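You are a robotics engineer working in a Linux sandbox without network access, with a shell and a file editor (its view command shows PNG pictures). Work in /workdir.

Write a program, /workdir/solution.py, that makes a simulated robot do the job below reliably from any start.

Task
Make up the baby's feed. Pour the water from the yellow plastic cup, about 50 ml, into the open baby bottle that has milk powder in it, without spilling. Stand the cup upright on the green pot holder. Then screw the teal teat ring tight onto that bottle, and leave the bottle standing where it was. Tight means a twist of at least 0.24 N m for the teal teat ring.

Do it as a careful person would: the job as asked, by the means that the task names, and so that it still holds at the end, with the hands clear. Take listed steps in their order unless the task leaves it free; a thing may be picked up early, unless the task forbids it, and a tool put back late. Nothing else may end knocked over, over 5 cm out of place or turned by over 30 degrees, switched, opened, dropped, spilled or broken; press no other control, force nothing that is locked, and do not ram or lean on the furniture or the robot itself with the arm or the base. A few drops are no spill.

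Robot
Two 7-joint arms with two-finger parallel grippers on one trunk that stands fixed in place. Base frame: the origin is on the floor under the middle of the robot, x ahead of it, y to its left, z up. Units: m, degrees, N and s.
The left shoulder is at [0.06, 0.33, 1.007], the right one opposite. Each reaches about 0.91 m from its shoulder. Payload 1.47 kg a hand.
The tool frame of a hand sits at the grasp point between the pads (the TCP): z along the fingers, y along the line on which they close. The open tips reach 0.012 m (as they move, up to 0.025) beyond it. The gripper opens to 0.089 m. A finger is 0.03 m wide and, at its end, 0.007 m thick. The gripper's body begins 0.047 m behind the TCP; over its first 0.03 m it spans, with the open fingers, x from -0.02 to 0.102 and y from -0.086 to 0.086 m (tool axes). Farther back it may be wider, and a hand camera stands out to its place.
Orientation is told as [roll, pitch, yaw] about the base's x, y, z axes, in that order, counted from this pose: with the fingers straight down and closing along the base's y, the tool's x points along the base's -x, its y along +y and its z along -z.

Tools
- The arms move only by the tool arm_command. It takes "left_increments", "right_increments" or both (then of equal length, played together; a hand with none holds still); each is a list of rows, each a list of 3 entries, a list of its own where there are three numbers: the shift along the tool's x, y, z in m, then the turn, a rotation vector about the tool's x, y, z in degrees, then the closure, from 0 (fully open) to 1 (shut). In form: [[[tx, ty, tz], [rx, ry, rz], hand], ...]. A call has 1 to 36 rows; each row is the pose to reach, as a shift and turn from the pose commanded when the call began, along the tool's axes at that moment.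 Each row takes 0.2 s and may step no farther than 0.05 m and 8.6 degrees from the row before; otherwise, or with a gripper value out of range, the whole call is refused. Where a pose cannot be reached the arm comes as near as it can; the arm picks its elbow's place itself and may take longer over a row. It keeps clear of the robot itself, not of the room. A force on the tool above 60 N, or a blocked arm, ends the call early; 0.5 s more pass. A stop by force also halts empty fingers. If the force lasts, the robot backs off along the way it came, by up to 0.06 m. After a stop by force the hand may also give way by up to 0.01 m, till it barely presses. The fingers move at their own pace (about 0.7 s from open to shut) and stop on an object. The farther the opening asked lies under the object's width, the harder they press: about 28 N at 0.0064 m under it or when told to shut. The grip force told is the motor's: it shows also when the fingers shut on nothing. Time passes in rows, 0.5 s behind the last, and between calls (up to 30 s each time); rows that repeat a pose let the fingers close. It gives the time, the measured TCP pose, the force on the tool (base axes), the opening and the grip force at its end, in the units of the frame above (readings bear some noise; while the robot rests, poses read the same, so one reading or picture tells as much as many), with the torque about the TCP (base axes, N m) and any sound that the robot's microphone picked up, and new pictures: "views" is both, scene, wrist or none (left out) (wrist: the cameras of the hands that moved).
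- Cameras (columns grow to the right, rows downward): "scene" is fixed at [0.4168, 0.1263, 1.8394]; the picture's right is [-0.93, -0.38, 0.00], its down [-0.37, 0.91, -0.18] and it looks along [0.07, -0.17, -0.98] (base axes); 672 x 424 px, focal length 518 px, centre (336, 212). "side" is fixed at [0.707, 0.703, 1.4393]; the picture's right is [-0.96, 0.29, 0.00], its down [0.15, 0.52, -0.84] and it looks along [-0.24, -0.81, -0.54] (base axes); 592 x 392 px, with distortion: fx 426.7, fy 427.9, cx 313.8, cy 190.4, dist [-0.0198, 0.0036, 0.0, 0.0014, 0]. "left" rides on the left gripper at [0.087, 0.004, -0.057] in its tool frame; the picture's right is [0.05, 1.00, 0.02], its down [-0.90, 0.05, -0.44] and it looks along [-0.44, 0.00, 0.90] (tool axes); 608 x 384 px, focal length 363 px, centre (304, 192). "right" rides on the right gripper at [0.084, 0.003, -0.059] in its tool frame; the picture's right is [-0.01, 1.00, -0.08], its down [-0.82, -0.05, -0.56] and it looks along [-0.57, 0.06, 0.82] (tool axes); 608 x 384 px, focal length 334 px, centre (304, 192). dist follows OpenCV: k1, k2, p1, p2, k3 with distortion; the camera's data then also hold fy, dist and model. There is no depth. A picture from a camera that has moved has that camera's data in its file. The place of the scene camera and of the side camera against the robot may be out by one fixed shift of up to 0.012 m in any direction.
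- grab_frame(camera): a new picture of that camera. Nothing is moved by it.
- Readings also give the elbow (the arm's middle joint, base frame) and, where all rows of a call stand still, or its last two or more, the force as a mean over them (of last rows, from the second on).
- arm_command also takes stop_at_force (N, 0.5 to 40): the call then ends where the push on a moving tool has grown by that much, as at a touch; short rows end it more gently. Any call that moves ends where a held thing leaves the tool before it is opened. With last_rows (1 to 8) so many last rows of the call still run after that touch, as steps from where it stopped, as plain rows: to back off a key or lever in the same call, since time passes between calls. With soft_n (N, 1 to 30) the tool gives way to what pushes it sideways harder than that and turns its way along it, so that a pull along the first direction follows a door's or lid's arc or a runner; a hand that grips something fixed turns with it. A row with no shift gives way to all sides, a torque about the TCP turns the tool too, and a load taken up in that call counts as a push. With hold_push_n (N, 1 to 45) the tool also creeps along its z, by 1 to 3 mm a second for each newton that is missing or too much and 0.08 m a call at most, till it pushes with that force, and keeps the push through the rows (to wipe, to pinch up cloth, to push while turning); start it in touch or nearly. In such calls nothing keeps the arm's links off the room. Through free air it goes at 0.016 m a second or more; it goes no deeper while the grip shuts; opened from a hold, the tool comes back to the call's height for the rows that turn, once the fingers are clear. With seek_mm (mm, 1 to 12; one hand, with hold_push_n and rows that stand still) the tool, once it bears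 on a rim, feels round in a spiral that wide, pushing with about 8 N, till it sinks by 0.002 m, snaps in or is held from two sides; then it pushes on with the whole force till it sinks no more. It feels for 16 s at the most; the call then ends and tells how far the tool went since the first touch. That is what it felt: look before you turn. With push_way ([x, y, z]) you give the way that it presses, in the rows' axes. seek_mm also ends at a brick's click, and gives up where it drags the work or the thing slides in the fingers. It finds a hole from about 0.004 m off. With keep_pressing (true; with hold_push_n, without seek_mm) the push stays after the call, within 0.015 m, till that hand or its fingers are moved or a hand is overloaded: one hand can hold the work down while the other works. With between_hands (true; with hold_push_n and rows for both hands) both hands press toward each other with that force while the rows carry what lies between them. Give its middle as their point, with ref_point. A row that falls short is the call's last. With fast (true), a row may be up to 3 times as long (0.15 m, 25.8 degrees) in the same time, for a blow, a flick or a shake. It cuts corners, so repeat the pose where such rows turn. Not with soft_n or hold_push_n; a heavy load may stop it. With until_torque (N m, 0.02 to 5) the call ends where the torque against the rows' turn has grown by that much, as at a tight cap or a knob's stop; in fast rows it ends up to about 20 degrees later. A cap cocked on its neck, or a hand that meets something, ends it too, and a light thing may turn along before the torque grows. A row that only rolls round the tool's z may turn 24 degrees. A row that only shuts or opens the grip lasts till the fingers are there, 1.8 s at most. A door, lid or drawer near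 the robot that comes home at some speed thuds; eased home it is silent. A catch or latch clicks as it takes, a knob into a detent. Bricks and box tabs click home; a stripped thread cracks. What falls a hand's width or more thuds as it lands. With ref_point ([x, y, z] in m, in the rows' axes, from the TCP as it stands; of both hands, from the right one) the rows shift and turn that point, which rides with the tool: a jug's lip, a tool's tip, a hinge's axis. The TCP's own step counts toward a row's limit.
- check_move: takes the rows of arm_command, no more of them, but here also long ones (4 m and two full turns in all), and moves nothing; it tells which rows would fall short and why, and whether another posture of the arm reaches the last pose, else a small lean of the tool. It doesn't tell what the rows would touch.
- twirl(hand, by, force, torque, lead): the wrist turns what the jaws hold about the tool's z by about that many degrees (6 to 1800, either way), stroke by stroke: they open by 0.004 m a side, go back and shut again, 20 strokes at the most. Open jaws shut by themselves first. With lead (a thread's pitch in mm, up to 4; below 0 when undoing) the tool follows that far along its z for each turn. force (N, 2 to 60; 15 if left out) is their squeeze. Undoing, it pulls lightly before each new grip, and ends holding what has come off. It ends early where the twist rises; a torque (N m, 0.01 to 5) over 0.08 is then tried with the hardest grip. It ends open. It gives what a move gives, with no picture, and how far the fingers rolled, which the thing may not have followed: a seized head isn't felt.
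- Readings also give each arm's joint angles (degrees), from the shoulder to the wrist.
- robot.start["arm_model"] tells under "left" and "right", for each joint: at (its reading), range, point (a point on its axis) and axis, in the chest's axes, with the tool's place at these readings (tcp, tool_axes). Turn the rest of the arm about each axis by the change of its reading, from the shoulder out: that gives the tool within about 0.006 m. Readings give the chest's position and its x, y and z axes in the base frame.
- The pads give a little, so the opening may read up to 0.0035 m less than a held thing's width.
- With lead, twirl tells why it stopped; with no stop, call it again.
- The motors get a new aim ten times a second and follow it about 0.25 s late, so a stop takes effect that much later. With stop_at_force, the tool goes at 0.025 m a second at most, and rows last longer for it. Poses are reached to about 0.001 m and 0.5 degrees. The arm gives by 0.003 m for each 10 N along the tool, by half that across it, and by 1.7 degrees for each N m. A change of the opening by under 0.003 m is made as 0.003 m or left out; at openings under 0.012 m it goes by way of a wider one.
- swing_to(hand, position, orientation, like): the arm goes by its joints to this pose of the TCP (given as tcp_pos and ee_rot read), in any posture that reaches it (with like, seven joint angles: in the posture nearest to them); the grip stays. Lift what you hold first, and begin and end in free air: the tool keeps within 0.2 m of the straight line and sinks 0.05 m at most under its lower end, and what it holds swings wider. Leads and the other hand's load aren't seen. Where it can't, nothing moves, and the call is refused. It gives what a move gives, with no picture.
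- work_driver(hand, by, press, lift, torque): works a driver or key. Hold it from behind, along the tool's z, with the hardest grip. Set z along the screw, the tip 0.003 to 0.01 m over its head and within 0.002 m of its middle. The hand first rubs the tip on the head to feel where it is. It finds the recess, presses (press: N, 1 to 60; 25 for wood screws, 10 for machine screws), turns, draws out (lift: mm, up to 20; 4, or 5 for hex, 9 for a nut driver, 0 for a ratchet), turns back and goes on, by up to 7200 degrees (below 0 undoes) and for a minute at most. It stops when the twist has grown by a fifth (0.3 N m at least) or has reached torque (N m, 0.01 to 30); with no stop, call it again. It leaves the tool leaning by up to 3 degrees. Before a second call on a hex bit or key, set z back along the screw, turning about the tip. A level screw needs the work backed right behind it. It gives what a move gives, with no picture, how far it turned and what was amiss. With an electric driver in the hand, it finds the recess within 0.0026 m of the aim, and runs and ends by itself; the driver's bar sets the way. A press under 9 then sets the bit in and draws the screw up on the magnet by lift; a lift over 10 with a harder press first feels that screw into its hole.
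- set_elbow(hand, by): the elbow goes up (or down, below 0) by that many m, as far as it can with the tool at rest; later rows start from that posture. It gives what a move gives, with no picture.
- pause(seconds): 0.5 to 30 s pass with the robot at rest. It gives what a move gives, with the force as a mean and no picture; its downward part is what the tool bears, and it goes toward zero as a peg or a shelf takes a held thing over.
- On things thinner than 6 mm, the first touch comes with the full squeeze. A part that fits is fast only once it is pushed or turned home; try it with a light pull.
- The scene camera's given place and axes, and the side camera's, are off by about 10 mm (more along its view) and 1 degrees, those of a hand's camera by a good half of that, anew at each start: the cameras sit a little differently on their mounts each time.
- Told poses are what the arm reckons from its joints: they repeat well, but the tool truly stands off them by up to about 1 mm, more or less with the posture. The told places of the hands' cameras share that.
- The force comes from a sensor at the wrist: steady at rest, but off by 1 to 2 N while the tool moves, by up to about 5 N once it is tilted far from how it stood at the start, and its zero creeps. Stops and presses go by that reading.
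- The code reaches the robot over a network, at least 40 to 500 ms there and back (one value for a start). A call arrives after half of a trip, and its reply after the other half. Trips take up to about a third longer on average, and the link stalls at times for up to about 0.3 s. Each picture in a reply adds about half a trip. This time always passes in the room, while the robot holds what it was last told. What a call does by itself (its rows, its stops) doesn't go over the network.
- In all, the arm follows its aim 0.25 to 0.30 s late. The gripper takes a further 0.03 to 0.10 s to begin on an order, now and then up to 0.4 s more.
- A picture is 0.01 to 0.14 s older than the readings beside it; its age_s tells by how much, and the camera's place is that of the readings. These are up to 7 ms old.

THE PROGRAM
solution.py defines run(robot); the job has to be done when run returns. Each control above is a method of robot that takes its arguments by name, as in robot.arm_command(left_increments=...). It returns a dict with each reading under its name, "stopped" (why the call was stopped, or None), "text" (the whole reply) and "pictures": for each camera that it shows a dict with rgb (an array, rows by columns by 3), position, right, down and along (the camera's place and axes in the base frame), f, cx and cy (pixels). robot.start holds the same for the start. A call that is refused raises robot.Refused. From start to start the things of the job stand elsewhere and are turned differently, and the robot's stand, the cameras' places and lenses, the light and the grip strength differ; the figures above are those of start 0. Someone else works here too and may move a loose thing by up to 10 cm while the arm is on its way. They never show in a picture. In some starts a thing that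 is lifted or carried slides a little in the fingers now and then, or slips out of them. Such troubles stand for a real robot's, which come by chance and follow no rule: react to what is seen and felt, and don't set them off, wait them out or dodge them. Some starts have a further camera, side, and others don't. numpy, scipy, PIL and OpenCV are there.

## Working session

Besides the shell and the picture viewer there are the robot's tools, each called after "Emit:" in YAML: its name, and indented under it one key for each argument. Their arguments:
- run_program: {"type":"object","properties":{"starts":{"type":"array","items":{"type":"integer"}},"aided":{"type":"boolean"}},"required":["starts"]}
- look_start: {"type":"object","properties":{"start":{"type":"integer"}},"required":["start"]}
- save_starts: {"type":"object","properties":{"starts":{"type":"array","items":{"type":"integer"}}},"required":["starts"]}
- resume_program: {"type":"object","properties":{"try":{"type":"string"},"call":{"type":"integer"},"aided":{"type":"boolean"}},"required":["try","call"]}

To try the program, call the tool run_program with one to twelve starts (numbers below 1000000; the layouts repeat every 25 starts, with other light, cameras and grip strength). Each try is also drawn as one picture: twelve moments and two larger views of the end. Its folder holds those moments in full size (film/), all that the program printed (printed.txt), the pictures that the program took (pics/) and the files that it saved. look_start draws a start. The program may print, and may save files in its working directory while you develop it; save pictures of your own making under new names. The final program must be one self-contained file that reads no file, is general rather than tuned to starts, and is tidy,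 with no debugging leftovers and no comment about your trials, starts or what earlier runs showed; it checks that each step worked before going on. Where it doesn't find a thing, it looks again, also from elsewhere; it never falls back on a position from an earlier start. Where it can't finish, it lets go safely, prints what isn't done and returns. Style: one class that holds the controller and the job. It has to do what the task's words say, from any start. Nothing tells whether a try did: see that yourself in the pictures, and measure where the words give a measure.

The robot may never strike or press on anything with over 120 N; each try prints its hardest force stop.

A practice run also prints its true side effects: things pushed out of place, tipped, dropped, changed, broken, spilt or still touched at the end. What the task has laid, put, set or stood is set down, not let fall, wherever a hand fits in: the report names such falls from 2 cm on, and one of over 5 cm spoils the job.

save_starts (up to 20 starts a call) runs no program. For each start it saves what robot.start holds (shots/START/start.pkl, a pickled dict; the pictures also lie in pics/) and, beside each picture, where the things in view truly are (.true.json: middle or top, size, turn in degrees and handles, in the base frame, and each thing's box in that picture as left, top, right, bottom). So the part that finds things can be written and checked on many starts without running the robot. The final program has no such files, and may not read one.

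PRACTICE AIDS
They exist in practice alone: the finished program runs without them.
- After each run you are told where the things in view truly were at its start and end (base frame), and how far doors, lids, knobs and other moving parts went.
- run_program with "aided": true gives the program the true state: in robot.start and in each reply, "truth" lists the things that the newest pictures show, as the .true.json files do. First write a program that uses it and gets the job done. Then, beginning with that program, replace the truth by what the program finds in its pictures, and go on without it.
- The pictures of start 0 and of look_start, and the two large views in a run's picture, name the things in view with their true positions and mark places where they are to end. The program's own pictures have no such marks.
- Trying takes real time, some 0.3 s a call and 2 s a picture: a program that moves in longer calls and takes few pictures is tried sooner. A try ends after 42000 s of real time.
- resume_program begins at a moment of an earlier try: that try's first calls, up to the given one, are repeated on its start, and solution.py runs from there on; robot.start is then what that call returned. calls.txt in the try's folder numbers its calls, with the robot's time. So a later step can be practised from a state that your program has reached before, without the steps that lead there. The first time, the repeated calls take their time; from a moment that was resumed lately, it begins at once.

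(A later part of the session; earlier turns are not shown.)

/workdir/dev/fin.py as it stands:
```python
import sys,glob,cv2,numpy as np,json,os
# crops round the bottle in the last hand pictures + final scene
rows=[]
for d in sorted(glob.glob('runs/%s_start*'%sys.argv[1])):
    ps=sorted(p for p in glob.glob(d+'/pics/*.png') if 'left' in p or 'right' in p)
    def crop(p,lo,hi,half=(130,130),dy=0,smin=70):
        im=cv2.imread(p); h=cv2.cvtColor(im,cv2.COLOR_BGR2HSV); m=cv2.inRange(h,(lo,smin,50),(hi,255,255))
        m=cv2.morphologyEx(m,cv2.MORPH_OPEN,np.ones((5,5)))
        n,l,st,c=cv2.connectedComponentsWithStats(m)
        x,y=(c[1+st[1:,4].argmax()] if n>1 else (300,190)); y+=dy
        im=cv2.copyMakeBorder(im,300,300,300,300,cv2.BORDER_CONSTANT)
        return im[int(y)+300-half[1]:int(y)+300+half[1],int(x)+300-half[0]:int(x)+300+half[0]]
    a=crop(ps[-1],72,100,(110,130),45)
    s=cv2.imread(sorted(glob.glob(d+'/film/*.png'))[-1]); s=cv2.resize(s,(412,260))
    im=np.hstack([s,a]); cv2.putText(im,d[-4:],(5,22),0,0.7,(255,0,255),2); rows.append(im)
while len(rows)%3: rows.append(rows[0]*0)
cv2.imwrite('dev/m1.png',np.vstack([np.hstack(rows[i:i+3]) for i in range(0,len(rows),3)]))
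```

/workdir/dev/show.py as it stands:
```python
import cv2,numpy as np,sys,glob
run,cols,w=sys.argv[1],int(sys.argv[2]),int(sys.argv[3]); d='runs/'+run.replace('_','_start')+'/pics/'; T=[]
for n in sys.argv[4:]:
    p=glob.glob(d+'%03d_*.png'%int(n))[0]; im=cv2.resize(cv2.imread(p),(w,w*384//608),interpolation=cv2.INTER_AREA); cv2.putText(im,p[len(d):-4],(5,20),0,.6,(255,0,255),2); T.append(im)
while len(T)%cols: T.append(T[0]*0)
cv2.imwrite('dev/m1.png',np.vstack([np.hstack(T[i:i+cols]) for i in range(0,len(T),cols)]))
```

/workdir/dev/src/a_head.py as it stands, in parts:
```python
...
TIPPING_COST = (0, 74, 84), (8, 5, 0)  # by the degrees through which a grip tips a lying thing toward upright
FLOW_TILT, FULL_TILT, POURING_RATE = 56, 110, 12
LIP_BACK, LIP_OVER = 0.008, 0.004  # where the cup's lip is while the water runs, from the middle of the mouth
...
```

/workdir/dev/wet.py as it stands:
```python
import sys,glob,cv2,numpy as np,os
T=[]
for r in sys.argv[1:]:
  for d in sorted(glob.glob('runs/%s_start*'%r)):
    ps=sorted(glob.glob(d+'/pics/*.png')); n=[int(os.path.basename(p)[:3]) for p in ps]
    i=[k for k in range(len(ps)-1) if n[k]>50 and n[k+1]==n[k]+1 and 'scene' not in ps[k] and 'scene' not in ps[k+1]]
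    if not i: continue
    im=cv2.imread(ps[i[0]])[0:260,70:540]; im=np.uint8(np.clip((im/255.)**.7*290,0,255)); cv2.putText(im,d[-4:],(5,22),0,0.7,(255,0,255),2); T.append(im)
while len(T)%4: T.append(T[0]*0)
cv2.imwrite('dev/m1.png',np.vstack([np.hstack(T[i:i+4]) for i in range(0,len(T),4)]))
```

View /workdir/dev/m1.png

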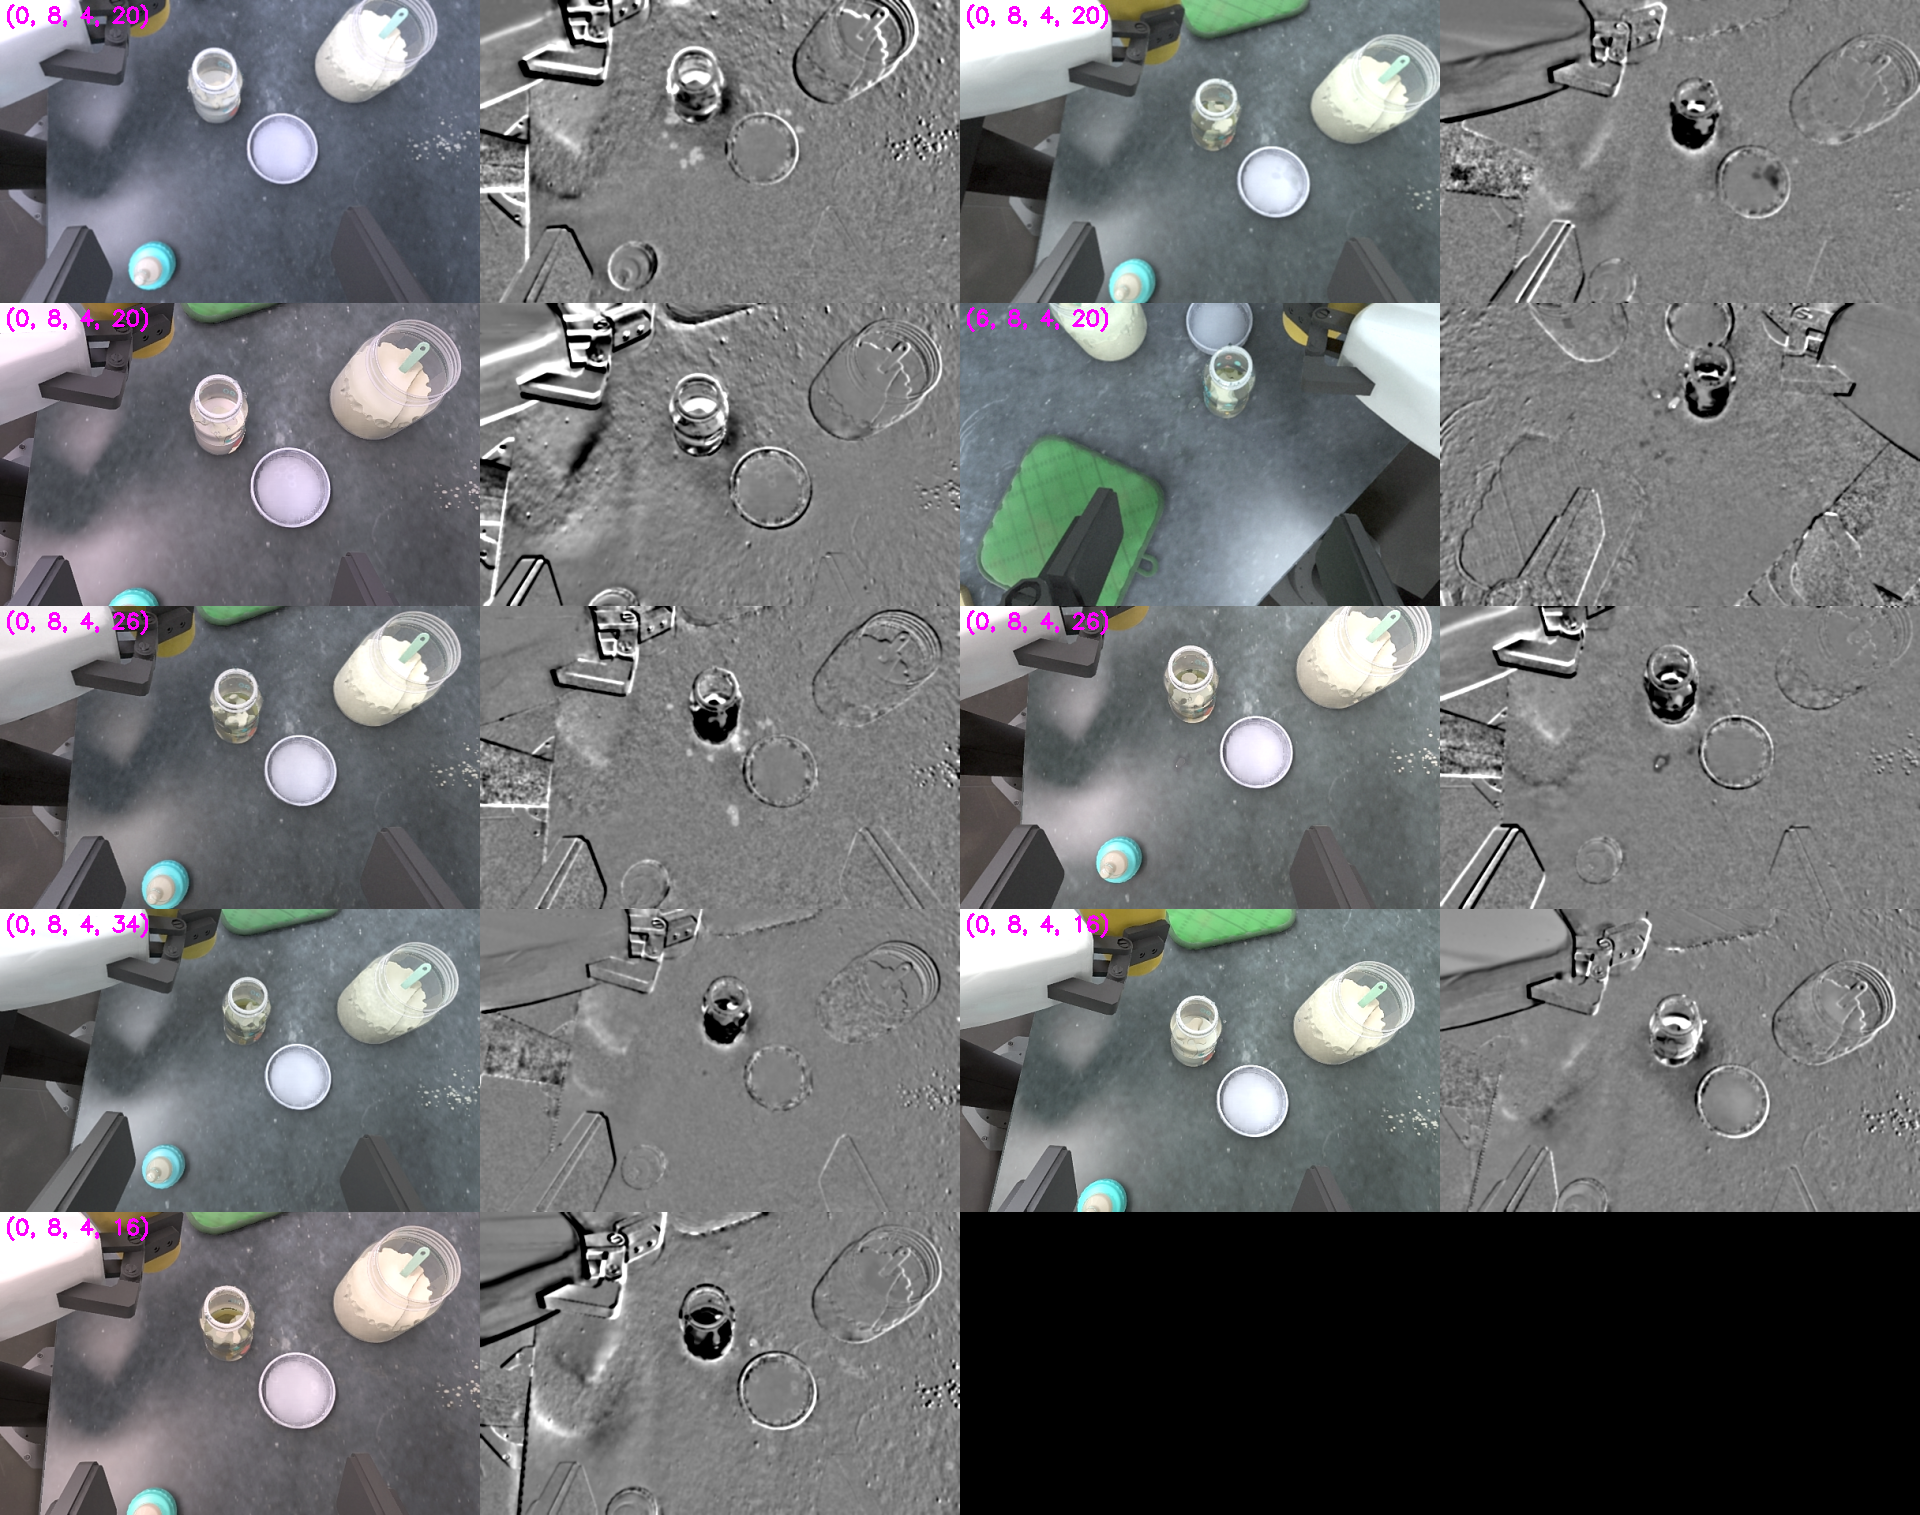

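```bash
cd /workdir; sed -i 's/^FLOW_TILT, FULL_TILT, POURING_RATE = 56, 110, 12$/FLOW_TILT, FULL_TILT, POURING_RATE = 56, 110, 20/' dev/src/a_head.py; cp -r dev/src dev/src_048; sh dev/build.sh final; diff solution.py /tmp/sol_045.py; cp solution.py /tmp/sol_048.py
```

```text
1623 solution.py
88c88
< FLOW_TILT, FULL_TILT, POURING_RATE = 56, 110, 20
---
> FLOW_TILT, FULL_TILT, POURING_RATE = 56, 110, 12
```

Emit:
run_program:
  starts: [6017,6018,6019,6020,6021,6022,6023,6024]

```text
start 6017: the program ran to its end; ended at 456 s after 226 calls; force stops 0; side effects: none; picture: runs/048_start6017/film.png
truly, at the start (base frame, m): plastic cup middle [0.51, 0.127, 0.896], turned -128.0 degrees; baby bottle middle [0.914, -0.152, 0.892], turned -130.0 degrees; pot holder middle [0.727, 0.338, 0.851], turned 96.0 degrees; teal teat ring middle [0.651, -0.166, 0.873], turned -130.0 degrees
truly, at the end (base frame, m): plastic cup middle [0.73, 0.331, 0.906], turned -133.0 degrees; baby bottle middle [0.913, -0.152, 0.892], turned -131.0 degrees; pot holder middle [0.727, 0.338, 0.851], turned 96.0 degrees
truly, parts that move: ceiling light switch turns from -7 (shut) to 7 (open) degrees: 7 at the start, 7 to 7 on the way, 7 at the end; sink light switch turns from -7 (shut) to 7 (open) degrees: -7 at the start, -7 to -7 on the way, -7 at the end; left socket switch turns from -7 (shut) to 7 (open) degrees: -7 at the start, -7 to -7 on the way, -7 at the end; right socket switch turns from -7 (shut) to 7 (open) degrees: -7 at the start, -7 to -7 on the way, -7 at the end; kettle switch turns from 0 (shut) to 12 (open) degrees: 0 at the start, 0 to 0 on the way, 0 at the end; kettle lid turns from 0 (shut) to 80 (open) degrees: -0 at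 the start, -0 to -0 on the way, -0 at the end
The ring is tight at 0.40 N m after 789 degrees.
The feed is made up.

start 6018: the program ran to its end; ended at 449 s after 230 calls; force stops 0; side effects: none; picture: runs/048_start6018/film.png
truly, at the start (base frame, m): plastic cup middle [0.487, -0.319, 0.892], turned 70.0 degrees; baby bottle middle [0.711, -0.562, 0.888], turned 79.0 degrees; pot holder middle [0.608, -0.127, 0.847], turned -109.0 degrees; kettle switch middle [0.277, -0.694, 1.03], turned to 0.0 degrees (shut 0.0, open 12.0); kettle lid middle [0.384, -0.689, 1.026], turned to -0.0 degrees (shut 0.0, open 80.0); teal teat ring middle [0.321, -0.524, 0.869], turned -141.0 degrees; jar lid middle [0.478, -0.46, 0.849], turned -174.0 degrees; electric kettle middle [0.357, -0.69, 0.938], turned -177.0 degrees
truly, at the end (base frame, m): plastic cup middle [0.609, -0.128, 0.902], turned 102.0 degrees; baby bottle middle [0.711, -0.561, 0.888], turned 78.0 degrees; pot holder middle [0.608, -0.127, 0.847], turned -109.0 degrees; kettle switch middle [0.277, -0.694, 1.03], turned to 0.0 degrees (shut 0.0, open 12.0); kettle lid middle [0.384, -0.689, 1.026], turned to -0.0 degrees (shut 0.0, open 80.0); electric kettle middle [0.357, -0.69, 0.938], turned -177.0 degrees
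truly, parts that move: kettle switch turns from 0 (shut) to 12 (open) degrees: 0 at the start, 0 to 0 on the way, 0 at the end; kettle lid turns from 0 (shut) to 80 (open) degrees: -0 at the start, -0 to -0 on the way, -0 at the end; right socket switch turns from -7 (shut) to 7 (open) degrees: -7 at the start, -7 to -7 on the way, -7 at the end; left socket switch turns from -7 (shut) to 7 (open) degrees: -7 at the start, -7 to -7 on the way, -7 at the end; right middle cupboard door turns from 0 (shut) to 92 (open) degrees: 0 at the start, 0 to 0 on the way, 0 at the end
The ring is tight at 0.38 N m after 785 degrees.
The feed is made up.

start 6019: the program ran to its end; ended at 458 s after 224 calls; force stops 0; side effects: none; picture: runs/048_start6019/film.png
truly, at the start (base frame, m): plastic cup middle [0.442, -0.063, 0.904], turned -138.0 degrees; baby bottle middle [0.784, -0.174, 0.9], turned 163.0 degrees; pot holder middle [0.457, 0.183, 0.86], turned -172.0 degrees; teal teat ring middle [0.477, -0.242, 0.881], turned -120.0 degrees; kettle lid middle [0.674, -0.387, 1.039], turned to -0.0 degrees (shut 0.0, open 80.0)
truly, at the end (base frame, m): plastic cup middle [0.462, 0.188, 0.914], turned -127.0 degrees; baby bottle middle [0.782, -0.173, 0.9], turned 164.0 degrees; pot holder middle [0.457, 0.183, 0.86], turned -172.0 degrees
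truly, parts that move: kettle lid turns from 0 (shut) to 80 (open) degrees: -0 at the start, -0 to -0 on the way, -0 at the end; kettle switch turns from 0 (shut) to 12 (open) degrees: 0 at the start, 0 to 0 on the way, 0 at the end
The ring is tight at 0.37 N m after 787 degrees.
The feed is made up.

start 6020: the program ran to its end; ended at 371 s after 190 calls; force stops 0; side effects: none; picture: runs/048_start6020/film.png
truly, at the start (base frame, m): plastic cup middle [0.725, -0.2, 0.901], turned -9.0 degrees; baby bottle middle [0.51, -0.175, 0.897], turned 101.0 degrees; pot holder middle [0.504, 0.141, 0.857], turned 28.0 degrees; teal teat ring middle [0.611, -0.243, 0.878], turned -123.0 degrees
truly, at the end (base frame, m): plastic cup middle [0.51, 0.143, 0.911], turned -14.0 degrees; baby bottle middle [0.51, -0.174, 0.897], turned 101.0 degrees; pot holder middle [0.504, 0.141, 0.857], turned 28.0 degrees
truly, parts that move: kettle lid turns from 0 (shut) to 80 (open) degrees: -0 at the start, -0 to -0 on the way, -0 at the end; kettle switch turns from 0 (shut) to 12 (open) degrees: 0 at the start, 0 to 0 on the way, 0 at the end
The ring is tight at 0.38 N m after 805 degrees.
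The feed is made up.

start 6021: the program ran to its end; ended at 353 s after 188 calls; force stops 0; side effects: none; picture: runs/048_start6021/film.png
truly, at the start (base frame, m): plastic cup middle [0.566, -0.104, 0.902], turned 159.0 degrees; baby bottle middle [0.497, -0.286, 0.898], turned -173.0 degrees; pot holder middle [0.722, 0.218, 0.858], turned -1.0 degrees
truly, at the end (base frame, m): plastic cup middle [0.719, 0.204, 0.912], turned 174.0 degrees; baby bottle middle [0.496, -0.287, 0.898], turned -174.0 degrees; pot holder middle [0.722, 0.218, 0.858], turned -1.0 degrees
truly, parts that move: kettle switch turns from 0 (shut) to 12 (open) degrees: 0 at the start, 0 to 0 on the way, 0 at the end; kettle lid turns from 0 (shut) to 80 (open) degrees: -0 at the start, -0 to -0 on the way, -0 at the end
The ring is tight at 0.36 N m after 787 degrees.
The feed is made up.

start 6022: the program ran to its end; ended at 438 s after 227 calls; force stops 0; side effects: none; picture: runs/048_start6022/film.png
truly, at the start (base frame, m): plastic cup middle [0.475, -0.078, 0.895], turned 2.0 degrees; baby bottle middle [0.693, -0.249, 0.891], turned 159.0 degrees; pot holder middle [0.439, 0.144, 0.85], turned -118.0 degrees; teal teat ring middle [0.508, -0.176, 0.872], turned -108.0 degrees; kettle switch middle [0.591, -0.486, 1.033], turned to 0.0 degrees (shut 0.0, open 12.0); milk powder jar middle [0.607, -0.033, 0.892], turned -105.0 degrees
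truly, at the end (base frame, m): plastic cup middle [0.438, 0.144, 0.905], turned 65.0 degrees; baby bottle middle [0.693, -0.249, 0.891], turned 160.0 degrees; pot holder middle [0.439, 0.145, 0.85], turned -118.0 degrees; kettle switch middle [0.591, -0.486, 1.033], turned to 0.0 degrees (shut 0.0, open 12.0)
truly, parts that move: kettle switch turns from 0 (shut) to 12 (open) degrees: 0 at the start, 0 to 0 on the way, 0 at the end; kettle lid turns from 0 (shut) to 80 (open) degrees: -0 at the start, -0 to -0 on the way, -0 at the end; right socket switch turns from -7 (shut) to 7 (open) degrees: -7 at the start, -7 to -7 on the way, -7 at the end
The ring is tight at 0.40 N m after 788 degrees.
The feed is made up.

start 6023: the program ran to its end; ended at 349 s after 190 calls; force stops 0; side effects: none; picture: runs/048_start6023/film.png
truly, at the start (base frame, m): plastic cup middle [0.436, -0.04, 0.91], turned -99.0 degrees; baby bottle middle [0.484, -0.186, 0.906], turned 84.0 degrees; pot holder middle [0.54, 0.164, 0.865], turned 6.0 degrees; teal teat ring middle [0.588, -0.204, 0.887], turned -97.0 degrees; jar lid middle [0.627, -0.096, 0.866], turned -74.0 degrees
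truly, at the end (base frame, m): plastic cup middle [0.538, 0.15, 0.92], turned -104.0 degrees; baby bottle middle [0.483, -0.186, 0.906], turned 84.0 degrees; pot holder middle [0.54, 0.164, 0.865], turned 6.0 degrees
truly, parts that move: kettle switch turns from 0 (shut) to 12 (open) degrees: 0 at the start, 0 to 0 on the way, 0 at the end; kettle lid turns from 0 (shut) to 80 (open) degrees: -0 at the start, -0 to -0 on the way, -0 at the end
The ring is tight at 0.37 N m after 787 degrees.
The feed is made up.

start 6024: the program ran to its end; ended at 420 s after 226 calls; force stops 0; side effects: none; picture: runs/048_start6024/film.png
truly, at the start (base frame, m): plastic cup middle [0.429, 0.319, 0.904], turned -98.0 degrees; baby bottle middle [0.716, 0.465, 0.9], turned -31.0 degrees; pot holder middle [0.354, 0.531, 0.86], turned 127.0 degrees; teal teat ring middle [0.576, 0.177, 0.881], turned -22.0 degrees
truly, at the end (base frame, m): plastic cup middle [0.356, 0.53, 0.914], turned -63.0 degrees; baby bottle middle [0.716, 0.465, 0.9], turned -31.0 degrees; pot holder middle [0.354, 0.531, 0.86], turned 127.0 degrees
truly, parts that move: ceiling light switch turns from -7 (shut) to 7 (open) degrees: 7 at the start, 7 to 7 on the way, 7 at the end; sink light switch turns from -7 (shut) to 7 (open) degrees: -7 at the start, -7 to -7 on the way, -7 at the end; left socket switch turns from -7 (shut) to 7 (open) degrees: -7 at the start, -7 to -7 on the way, -7 at the end; right socket switch turns from -7 (shut) to 7 (open) degrees: -7 at the start, -7 to -7 on the way, -7 at the end; kettle lid turns from 0 (shut) to 80 (open) degrees: -0 at the start, -0 to -0 on the way, -0 at the end; kettle switch turns from 0 (shut) to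 12 (open) degrees: 0 at the start, 0 to 0 on the way, 0 at the end
The ring is tight at 0.40 N m after 788 degrees.
The feed is made up.
```

```bash
cd /workdir; python dev/wet.py 048; cp dev/m1.png dev/m2.png; python dev/fin.py 048; python - <<'E'
import cv2,numpy as np
a,b=cv2.imread('dev/m1.png'),cv2.imread('dev/m2.png'); b=cv2.resize(b,(a.shape[1],b.shape[0])); cv2.imwrite('dev/m1.png',np.vstack([a,b]))
E
```

```text
(no output)
```

View /workdir/dev/m1.png

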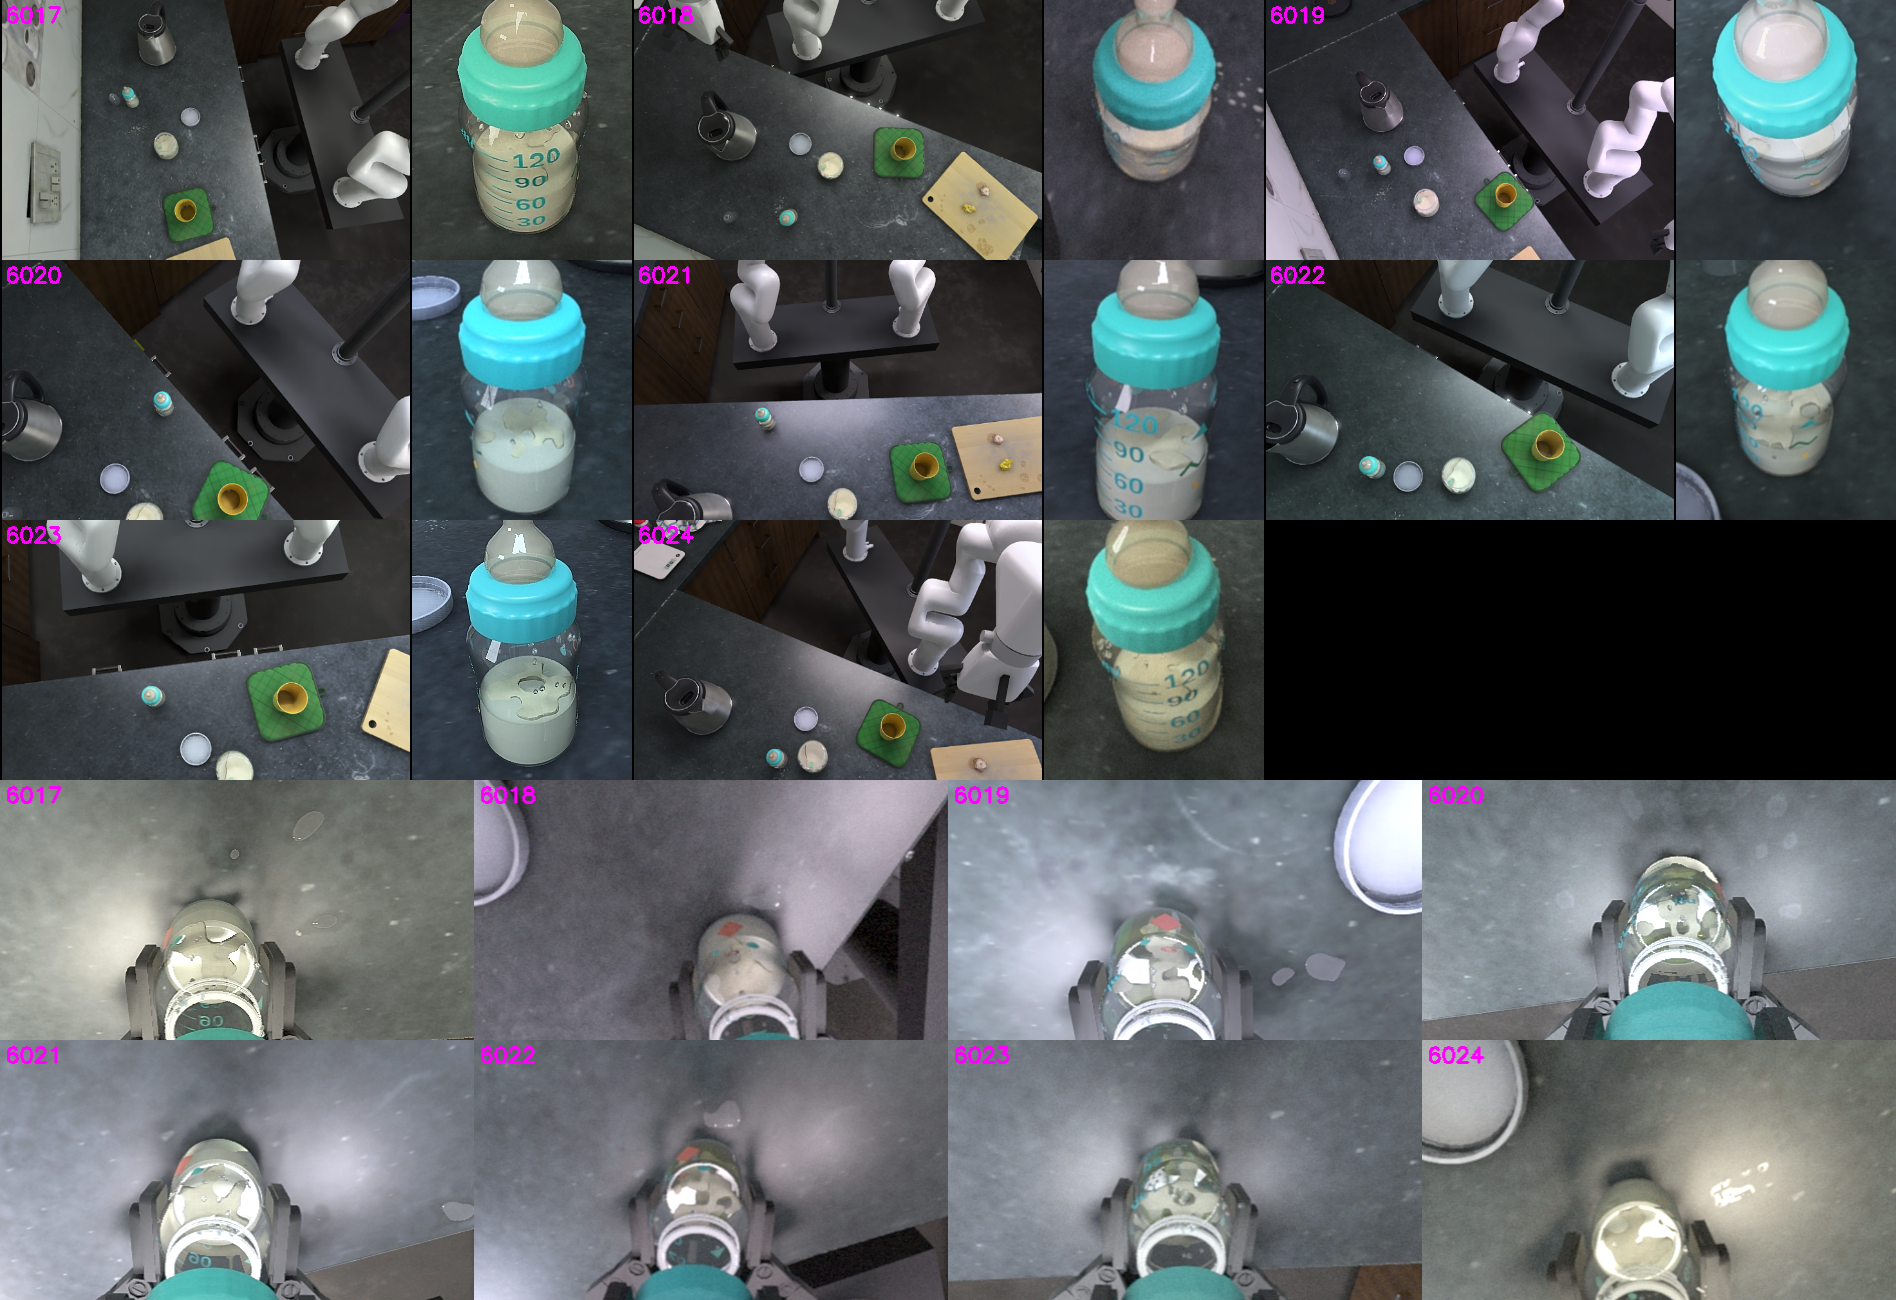

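Emit:
run_program:
  starts: [7000,7001,7002,7003,7004,7005,7006,7007,7008]

```text
start 7000: the program ran to its end; ended at 386 s after 190 calls; force stops 0; side effects: none; picture: runs/049_start7000/film.png
truly, at the start (base frame, m): plastic cup middle [0.481, -0.121, 0.904], turned 179.0 degrees; baby bottle middle [0.619, -0.03, 0.9], turned 118.0 degrees; pot holder middle [0.645, 0.214, 0.86], turned 109.0 degrees
truly, at the end (base frame, m): plastic cup middle [0.649, 0.203, 0.914], turned -137.0 degrees; baby bottle middle [0.62, -0.031, 0.9], turned 118.0 degrees; pot holder middle [0.645, 0.214, 0.86], turned 109.0 degrees
truly, parts that move: kettle switch turns from 0 (shut) to 12 (open) degrees: 0 at the start, 0 to 0 on the way, 0 at the end; kettle lid turns from 0 (shut) to 80 (open) degrees: -0 at the start, -0 to -0 on the way, -0 at the end; right middle cupboard door turns from 0 (shut) to 92 (open) degrees: 0 at the start, 0 to 0 on the way, 0 at the end
The ring is tight at 0.37 N m after 788 degrees.
The feed is made up.

start 7001: the program ran to its end; ended at 450 s after 227 calls; force stops 0; side effects: none; picture: runs/049_start7001/film.png
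truly, at the start (base frame, m): plastic cup middle [0.415, 0.072, 0.896], turned -10.0 degrees; baby bottle middle [0.609, -0.259, 0.892], turned -86.0 degrees; pot holder middle [0.67, 0.179, 0.852], turned -155.0 degrees; kettle switch middle [0.581, -0.389, 1.035], turned to 0.0 degrees (shut 0.0, open 12.0); teal teat ring middle [0.545, -0.203, 0.873], turned -115.0 degrees; kettle lid middle [0.683, -0.42, 1.031], turned to -0.0 degrees (shut 0.0, open 80.0); jar lid middle [0.607, -0.084, 0.853], turned -142.0 degrees
truly, at the end (base frame, m): plastic cup middle [0.674, 0.174, 0.907], turned 42.0 degrees; baby bottle middle [0.608, -0.257, 0.892], turned -99.0 degrees; pot holder middle [0.67, 0.179, 0.852], turned -155.0 degrees; kettle switch middle [0.581, -0.389, 1.035], turned to 0.0 degrees (shut 0.0, open 12.0)
truly, parts that move: kettle switch turns from 0 (shut) to 12 (open) degrees: 0 at the start, 0 to 0 on the way, 0 at the end; kettle lid turns from 0 (shut) to 80 (open) degrees: -0 at the start, -0 to -0 on the way, -0 at the end; left socket switch turns from -7 (shut) to 7 (open) degrees: -7 at the start, -7 to -7 on the way, -7 at the end; right socket switch turns from -7 (shut) to 7 (open) degrees: -7 at the start, -7 to -7 on the way, -7 at the end
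The ring is tight at 0.39 N m after 788 degrees.
The feed is made up.

start 7002: the program ran to its end; ended at 406 s after 223 calls; force stops 0; side effects: none; picture: runs/049_start7002/film.png
truly, at the start (base frame, m): plastic cup middle [0.573, -0.164, 0.903], turned 67.0 degrees; baby bottle middle [0.707, -0.244, 0.899], turned -10.0 degrees; pot holder middle [0.515, 0.212, 0.859], turned 83.0 degrees
truly, at the end (base frame, m): plastic cup middle [0.525, 0.209, 0.913], turned 118.0 degrees; baby bottle middle [0.708, -0.246, 0.899], turned -11.0 degrees; pot holder middle [0.515, 0.212, 0.859], turned 83.0 degrees; kettle switch middle [0.612, -0.509, 1.041], turned to 0.0 degrees (shut 0.0, open 12.0)
truly, parts that move: kettle switch turns from 0 (shut) to 12 (open) degrees: 0 at the start, 0 to 0 on the way, 0 at the end; kettle lid turns from 0 (shut) to 80 (open) degrees: -0 at the start, -0 to -0 on the way, -0 at the end
The ring is tight at 0.39 N m after 788 degrees.
The feed is made up.

start 7003: the program ran to its end; ended at 399 s after 194 calls; force stops 0; side effects: none; picture: runs/049_start7003/film.png
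truly, at the start (base frame, m): plastic cup middle [0.498, -0.25, 0.9], turned -68.0 degrees; baby bottle middle [0.561, -0.134, 0.896], turned -107.0 degrees; pot holder middle [0.704, 0.227, 0.856], turned -1.0 degrees
truly, at the end (base frame, m): plastic cup middle [0.702, 0.22, 0.91], turned -68.0 degrees; baby bottle middle [0.56, -0.134, 0.896], turned -105.0 degrees; pot holder middle [0.707, 0.231, 0.856], turned -2.0 degrees
truly, parts that move: kettle switch turns from 0 (shut) to 12 (open) degrees: 0 at the start, 0 to 0 on the way, 0 at the end; kettle lid turns from 0 (shut) to 80 (open) degrees: -0 at the start, -0 to -0 on the way, -0 at the end
The ring is tight at 0.41 N m after 791 degrees.
The feed is made up.

start 7004: the program ran to its end; ended at 479 s after 229 calls; force stops 0; side effects: none; picture: runs/049_start7004/film.png
truly, at the start (base frame, m): plastic cup middle [0.432, -0.246, 0.895], turned 38.0 degrees; baby bottle middle [0.786, -0.171, 0.891], turned -71.0 degrees; pot holder middle [0.821, 0.161, 0.85], turned 98.0 degrees; teal teat ring middle [0.569, -0.246, 0.872], turned -116.0 degrees; jar lid middle [0.606, -0.11, 0.852], turned -104.0 degrees
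truly, at the end (base frame, m): plastic cup middle [0.816, 0.159, 0.905], turned 54.0 degrees; baby bottle middle [0.786, -0.172, 0.891], turned -71.0 degrees; pot holder middle [0.821, 0.161, 0.85], turned 98.0 degrees
truly, parts that move: ceiling light switch turns from -7 (shut) to 7 (open) degrees: 7 at the start, 7 to 7 on the way, 7 at the end; sink light switch turns from -7 (shut) to 7 (open) degrees: -7 at the start, -7 to -7 on the way, -7 at the end; right socket switch turns from -7 (shut) to 7 (open) degrees: -7 at the start, -7 to -7 on the way, -7 at the end; left socket switch turns from -7 (shut) to 7 (open) degrees: -7 at the start, -7 to -7 on the way, -7 at the end; kettle switch turns from 0 (shut) to 12 (open) degrees: 0 at the start, 0 to 0 on the way, 0 at the end; kettle lid turns from 0 (shut) to 80 (open) degrees: -0 at the start, -0 to -0 on the way, -0 at the end
The ring is tight at 0.39 N m after 844 degrees.
The feed is made up.

start 7005: the program ran to its end; ended at 442 s after 192 calls; force stops 0; side effects: none; picture: runs/049_start7005/film.png
truly, at the start (base frame, m): plastic cup middle [0.568, -0.031, 0.9], turned -43.0 degrees; baby bottle middle [0.52, -0.152, 0.896], turned -105.0 degrees; pot holder middle [0.568, 0.297, 0.855], turned -145.0 degrees
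truly, at the end (base frame, m): plastic cup middle [0.563, 0.293, 0.909], turned -20.0 degrees; baby bottle middle [0.52, -0.151, 0.896], turned -106.0 degrees; pot holder middle [0.568, 0.297, 0.855], turned -145.0 degrees
truly, parts that move: kettle lid turns from 0 (shut) to 80 (open) degrees: -0 at the start, -0 to -0 on the way, -0 at the end; kettle switch turns from 0 (shut) to 12 (open) degrees: 0 at the start, 0 to 0 on the way, 0 at the end
The ring is tight at 0.44 N m after 791 degrees.
The feed is made up.

start 7006: the program ran to its end; ended at 658 s after 340 calls; force stops 0; side effects: pot holder was pushed out of place; picture: runs/049_start7006/film.png
truly, at the start (base frame, m): plastic cup middle [0.458, 0.343, 0.903], turned -131.0 degrees; baby bottle middle [0.716, 0.515, 0.899], turned 93.0 degrees; pot holder middle [0.276, 0.535, 0.858], turned 18.0 degrees
truly, at the end (base frame, m): plastic cup middle [0.24, 0.567, 0.913], turned 106.0 degrees; baby bottle middle [0.716, 0.516, 0.899], turned 96.0 degrees; pot holder middle [0.231, 0.575, 0.858], turned 35.0 degrees
truly, parts that move: ceiling light switch turns from -7 (shut) to 7 (open) degrees: 7 at the start, 7 to 7 on the way, 7 at the end; sink light switch turns from -7 (shut) to 7 (open) degrees: -7 at the start, -7 to -7 on the way, -7 at the end; left socket switch turns from -7 (shut) to 7 (open) degrees: -7 at the start, -7 to -7 on the way, -7 at the end; right socket switch turns from -7 (shut) to 7 (open) degrees: -7 at the start, -7 to -7 on the way, -7 at the end; kettle lid turns from 0 (shut) to 80 (open) degrees: -0 at the start, -0 to -0 on the way, -0 at the end; kettle switch turns from 0 (shut) to 12 (open) degrees: 0 at the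 start, 0 to 0 on the way, 0 at the end
Trouble: the cup slipped out of the left hand
Trouble: the cup slipped out of the left hand
The ring is tight at 0.45 N m after 791 degrees.
The feed is made up.

start 7007: the program ran to its end; ended at 341 s after 190 calls; force stops 0; side effects: none; picture: runs/049_start7007/film.png
truly, at the start (base frame, m): plastic cup middle [0.58, 0.092, 0.897], turned -3.0 degrees; baby bottle middle [0.515, -0.112, 0.893], turned 31.0 degrees; pot holder middle [0.653, 0.254, 0.853], turned -82.0 degrees; teal teat ring middle [0.519, -0.199, 0.874], turned -112.0 degrees
truly, at the end (base frame, m): plastic cup middle [0.653, 0.253, 0.907], turned -9.0 degrees; baby bottle middle [0.515, -0.112, 0.893], turned 30.0 degrees; pot holder middle [0.654, 0.254, 0.853], turned -82.0 degrees; kettle switch middle [0.633, -0.478, 1.036], turned to 0.0 degrees (shut 0.0, open 12.0)
truly, parts that move: kettle switch turns from 0 (shut) to 12 (open) degrees: 0 at the start, 0 to 0 on the way, 0 at the end; kettle lid turns from 0 (shut) to 80 (open) degrees: -0 at the start, -0 to -0 on the way, -0 at the end; left socket switch turns from -7 (shut) to 7 (open) degrees: -7 at the start, -7 to -7 on the way, -7 at the end; right middle cupboard door turns from 0 (shut) to 92 (open) degrees: 0 at the start, 0 to 0 on the way, 0 at the end
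The ring is tight at 0.37 N m after 787 degrees.
The feed is made up.

start 7008: the program ran to its end; ended at 382 s after 191 calls; force stops 0; side effects: none; picture: runs/049_start7008/film.png
truly, at the start (base frame, m): plastic cup middle [0.453, -0.073, 0.902], turned -3.0 degrees; baby bottle middle [0.47, -0.292, 0.898], turned 173.0 degrees; pot holder middle [0.588, 0.126, 0.858], turned 108.0 degrees; kettle switch middle [0.647, -0.431, 1.04], turned to 0.0 degrees (shut 0.0, open 12.0)
truly, at the end (base frame, m): plastic cup middle [0.588, 0.115, 0.912], turned -9.0 degrees; baby bottle middle [0.47, -0.292, 0.898], turned 172.0 degrees; pot holder middle [0.588, 0.126, 0.858], turned 108.0 degrees
truly, parts that move: kettle switch turns from 0 (shut) to 12 (open) degrees: 0 at the start, 0 to 0 on the way, 0 at the end; kettle lid turns from 0 (shut) to 80 (open) degrees: -0 at the start, -0 to -0 on the way, -0 at the end
The ring is tight at 0.42 N m after 790 degrees.
The feed is made up.
```

```bash
cd /workdir; ls runs/049_start7006/pics | grep png | tr '\n' ' ' | sed 's/.png//g'; echo; awk '$1>=66 && $1<=225 {printf "%s:%s:%s ", $1,$2,substr($4,1,3)}' runs/049_start7006/calls.txt
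```

```text
000_left 000_right 000_scene 000_side 004_scene 006_left 008_left 011_left 013_left 016_left 018_left 021_left 023_left 026_left 030_right 032_right 034_right 037_right 039_right 042_right 044_right 047_right 049_right 057_left 060_left 071_left 081_left 083_left 088_scene 091_right 095_left 098_left 102_left 108_left 112_left 117_left 122_scene 124_left 126_left 128_left 130_left 133_left 135_left 137_left 139_left 142_left 145_right 147_right 150_right 152_right 154_right 156_right 158_right 161_right 163_right 169_left 171_left 179_left 182_scene 184_left 186_left 188_left 190_left 192_left 195_left 197_left 199_left 201_left 204_right 207_right 209_right 211_right 213_right 215_right 217_right 219_right 222_right 228_left 230_left 236_scene 239_right 242_left 248_left 256_right 258_right 265_left 267_left 273_left 274_right 276_left 277_right 280_left 281_right 354_left 361_right 369_left 371_left 380_left 
66:135.3:gra 67:139.4:arm 68:140.7:arm 69:143.8:arm 70:143.9:gra 71:146.0:swi 72:147.8:swi 73:147.9:gra 74:150.8:swi 75:152.7:swi 76:152.9:gra 77:153.9:arm 78:159.1:arm 79:159.2:gra 80:160.3:arm 81:163.4:arm 82:163.5:gra 83:164.6:arm 84:168.7:arm 85:172.3:pau 86:176.5:arm 87:176.6:gra 88:177.7:arm 89:181.8:arm 90:181.9:gra 91:184.6:arm 92:186.0:pau 93:187.5:arm 94:189.6:arm 95:189.8:gra 96:191.4:arm 97:193.7:swi 98:195.9:swi 99:196.0:gra 100:197.9:swi 101:198.1:gra 102:200.3:swi 103:200.4:gra 104:202.7:swi 105:202.9:gra 106:206.0:swi 107:206.1:gra 108:209.0:swi 109:209.1:gra 110:212.2:swi 111:212.3:gra 112:215.3:swi 113:215.4:gra 114:219.2:swi 115:219.3:gra 116:221.3:swi 117:221.5:gra 118:225.6:swi 119:227.4:swi 120:227.6:gra 121:229.8:swi 122:230.0:gra 123:233.1:swi 124:233.2:gra 125:235.5:swi 126:235.6:gra 127:238.3:swi 128:238.5:gra 129:241.6:swi 130:241.7:gra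 131:243.8:swi 132:244.0:gra 133:247.7:swi 134:247.8:gra 135:249.9:swi 136:250.0:gra 137:254.2:swi 138:274.4:swi 139:276.2:arm 140:277.7:arm 141:277.9:gra 142:279.3:arm 143:279.4:gra 144:283.5:arm 145:284.6:arm 146:286.2:arm 147:287.5:pau 148:289.2:arm 149:291.4:arm 150:291.5:gra 151:292.7:arm 152:294.6:swi 153:294.8:gra 154:296.7:swi 155:296.8:gra 156:299.1:swi 157:299.2:gra 158:302.3:swi 159:302.4:gra 160:304.7:swi 161:304.8:gra 162:307.6:swi 163:307.7:gra 164:310.8:swi 165:310.9:gra 166:313.8:swi 167:314.0:gra 168:317.7:swi 169:317.9:gra 170:320.0:swi 171:320.2:gra 172:324.4:swi 173:326.1:swi 174:326.3:gra 175:327.7:swi 176:327.8:gra 177:330.1:swi 178:330.2:gra 179:332.5:swi 180:332.6:gra 181:335.3:swi 182:335.5:gra 183:338.5:swi 184:338.7:gra 185:340.9:swi 186:341.1:gra 187:344.8:swi 188:345.0:gra 189:347.8:swi 190:348.0:gra 191:352.2:swi 192:371.8:swi 193:372.7:arm 194:374.3:arm 195:374.4:gra 196:375.9:arm 197:376.0:gra 198:380.1:arm 199:381.4:arm 200:389.5:arm 201:393.0:arm 202:393.1:gra 203:395.8:swi 204:398.1:swi 205:398.2:gra 206:400.9:swi 207:403.0:swi 208:403.2:gra 209:406.9:arm 210:410.7:arm 211:411.8:arm 212:413.9:arm 213:414.0:gra 214:416.0:arm 215:418.4:swi 216:420.5:swi 217:426.9:swi 218:429.8:swi 219:431.7:arm 220:433.4:arm 221:433.6:gra 222:435.2:arm 223:435.3:gra 224:439.4:arm 225:440.7:arm 
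```

View /workdir/runs/049_start7006/film.png

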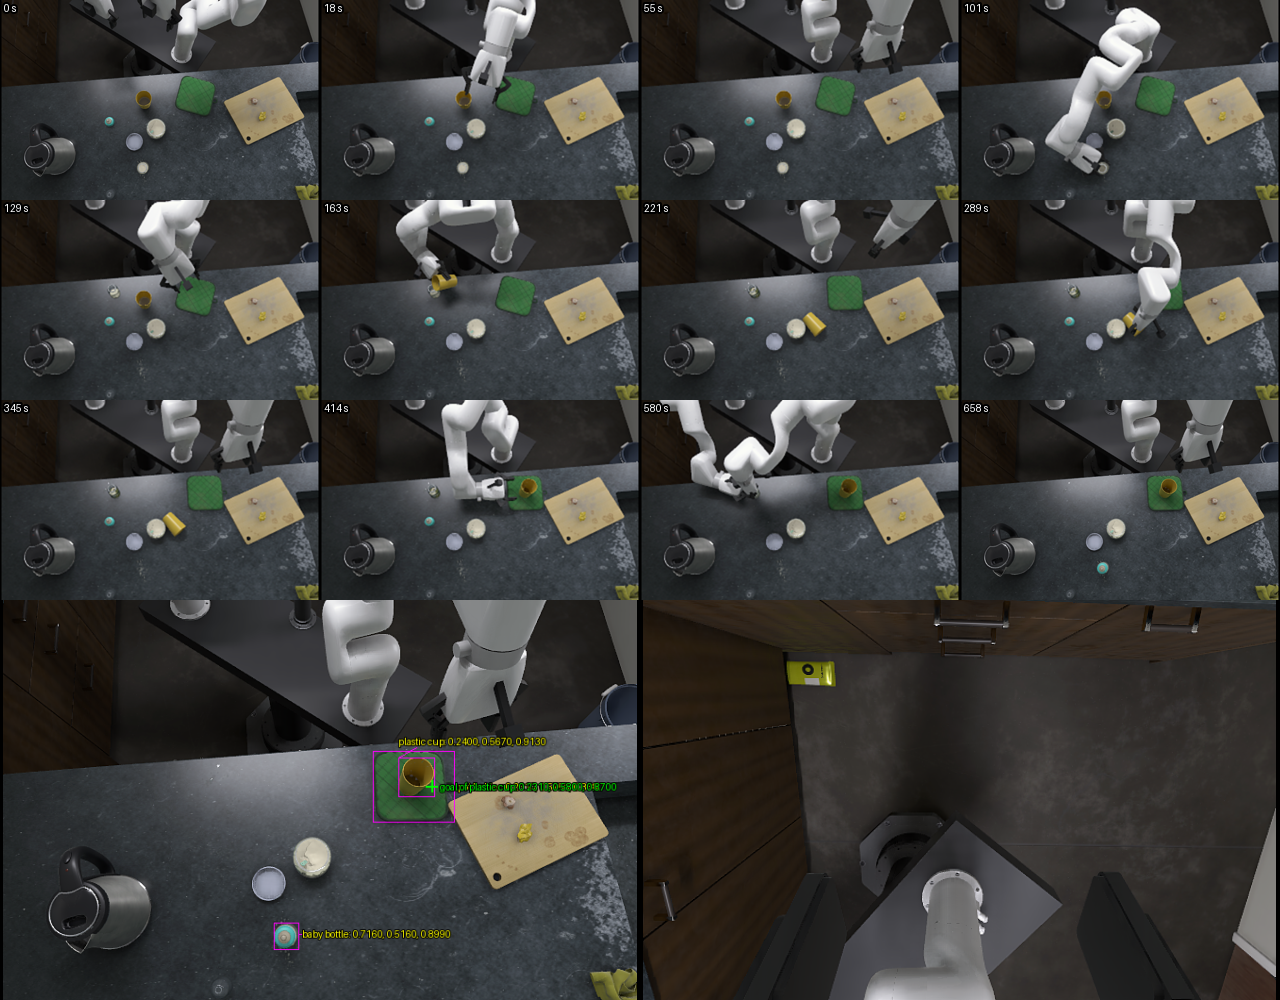

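```bash
cd /workdir; python dev/show.py 049_7006 3 608 88 95 108 112 117 122 171 179 242
```

```text
(no output)
```

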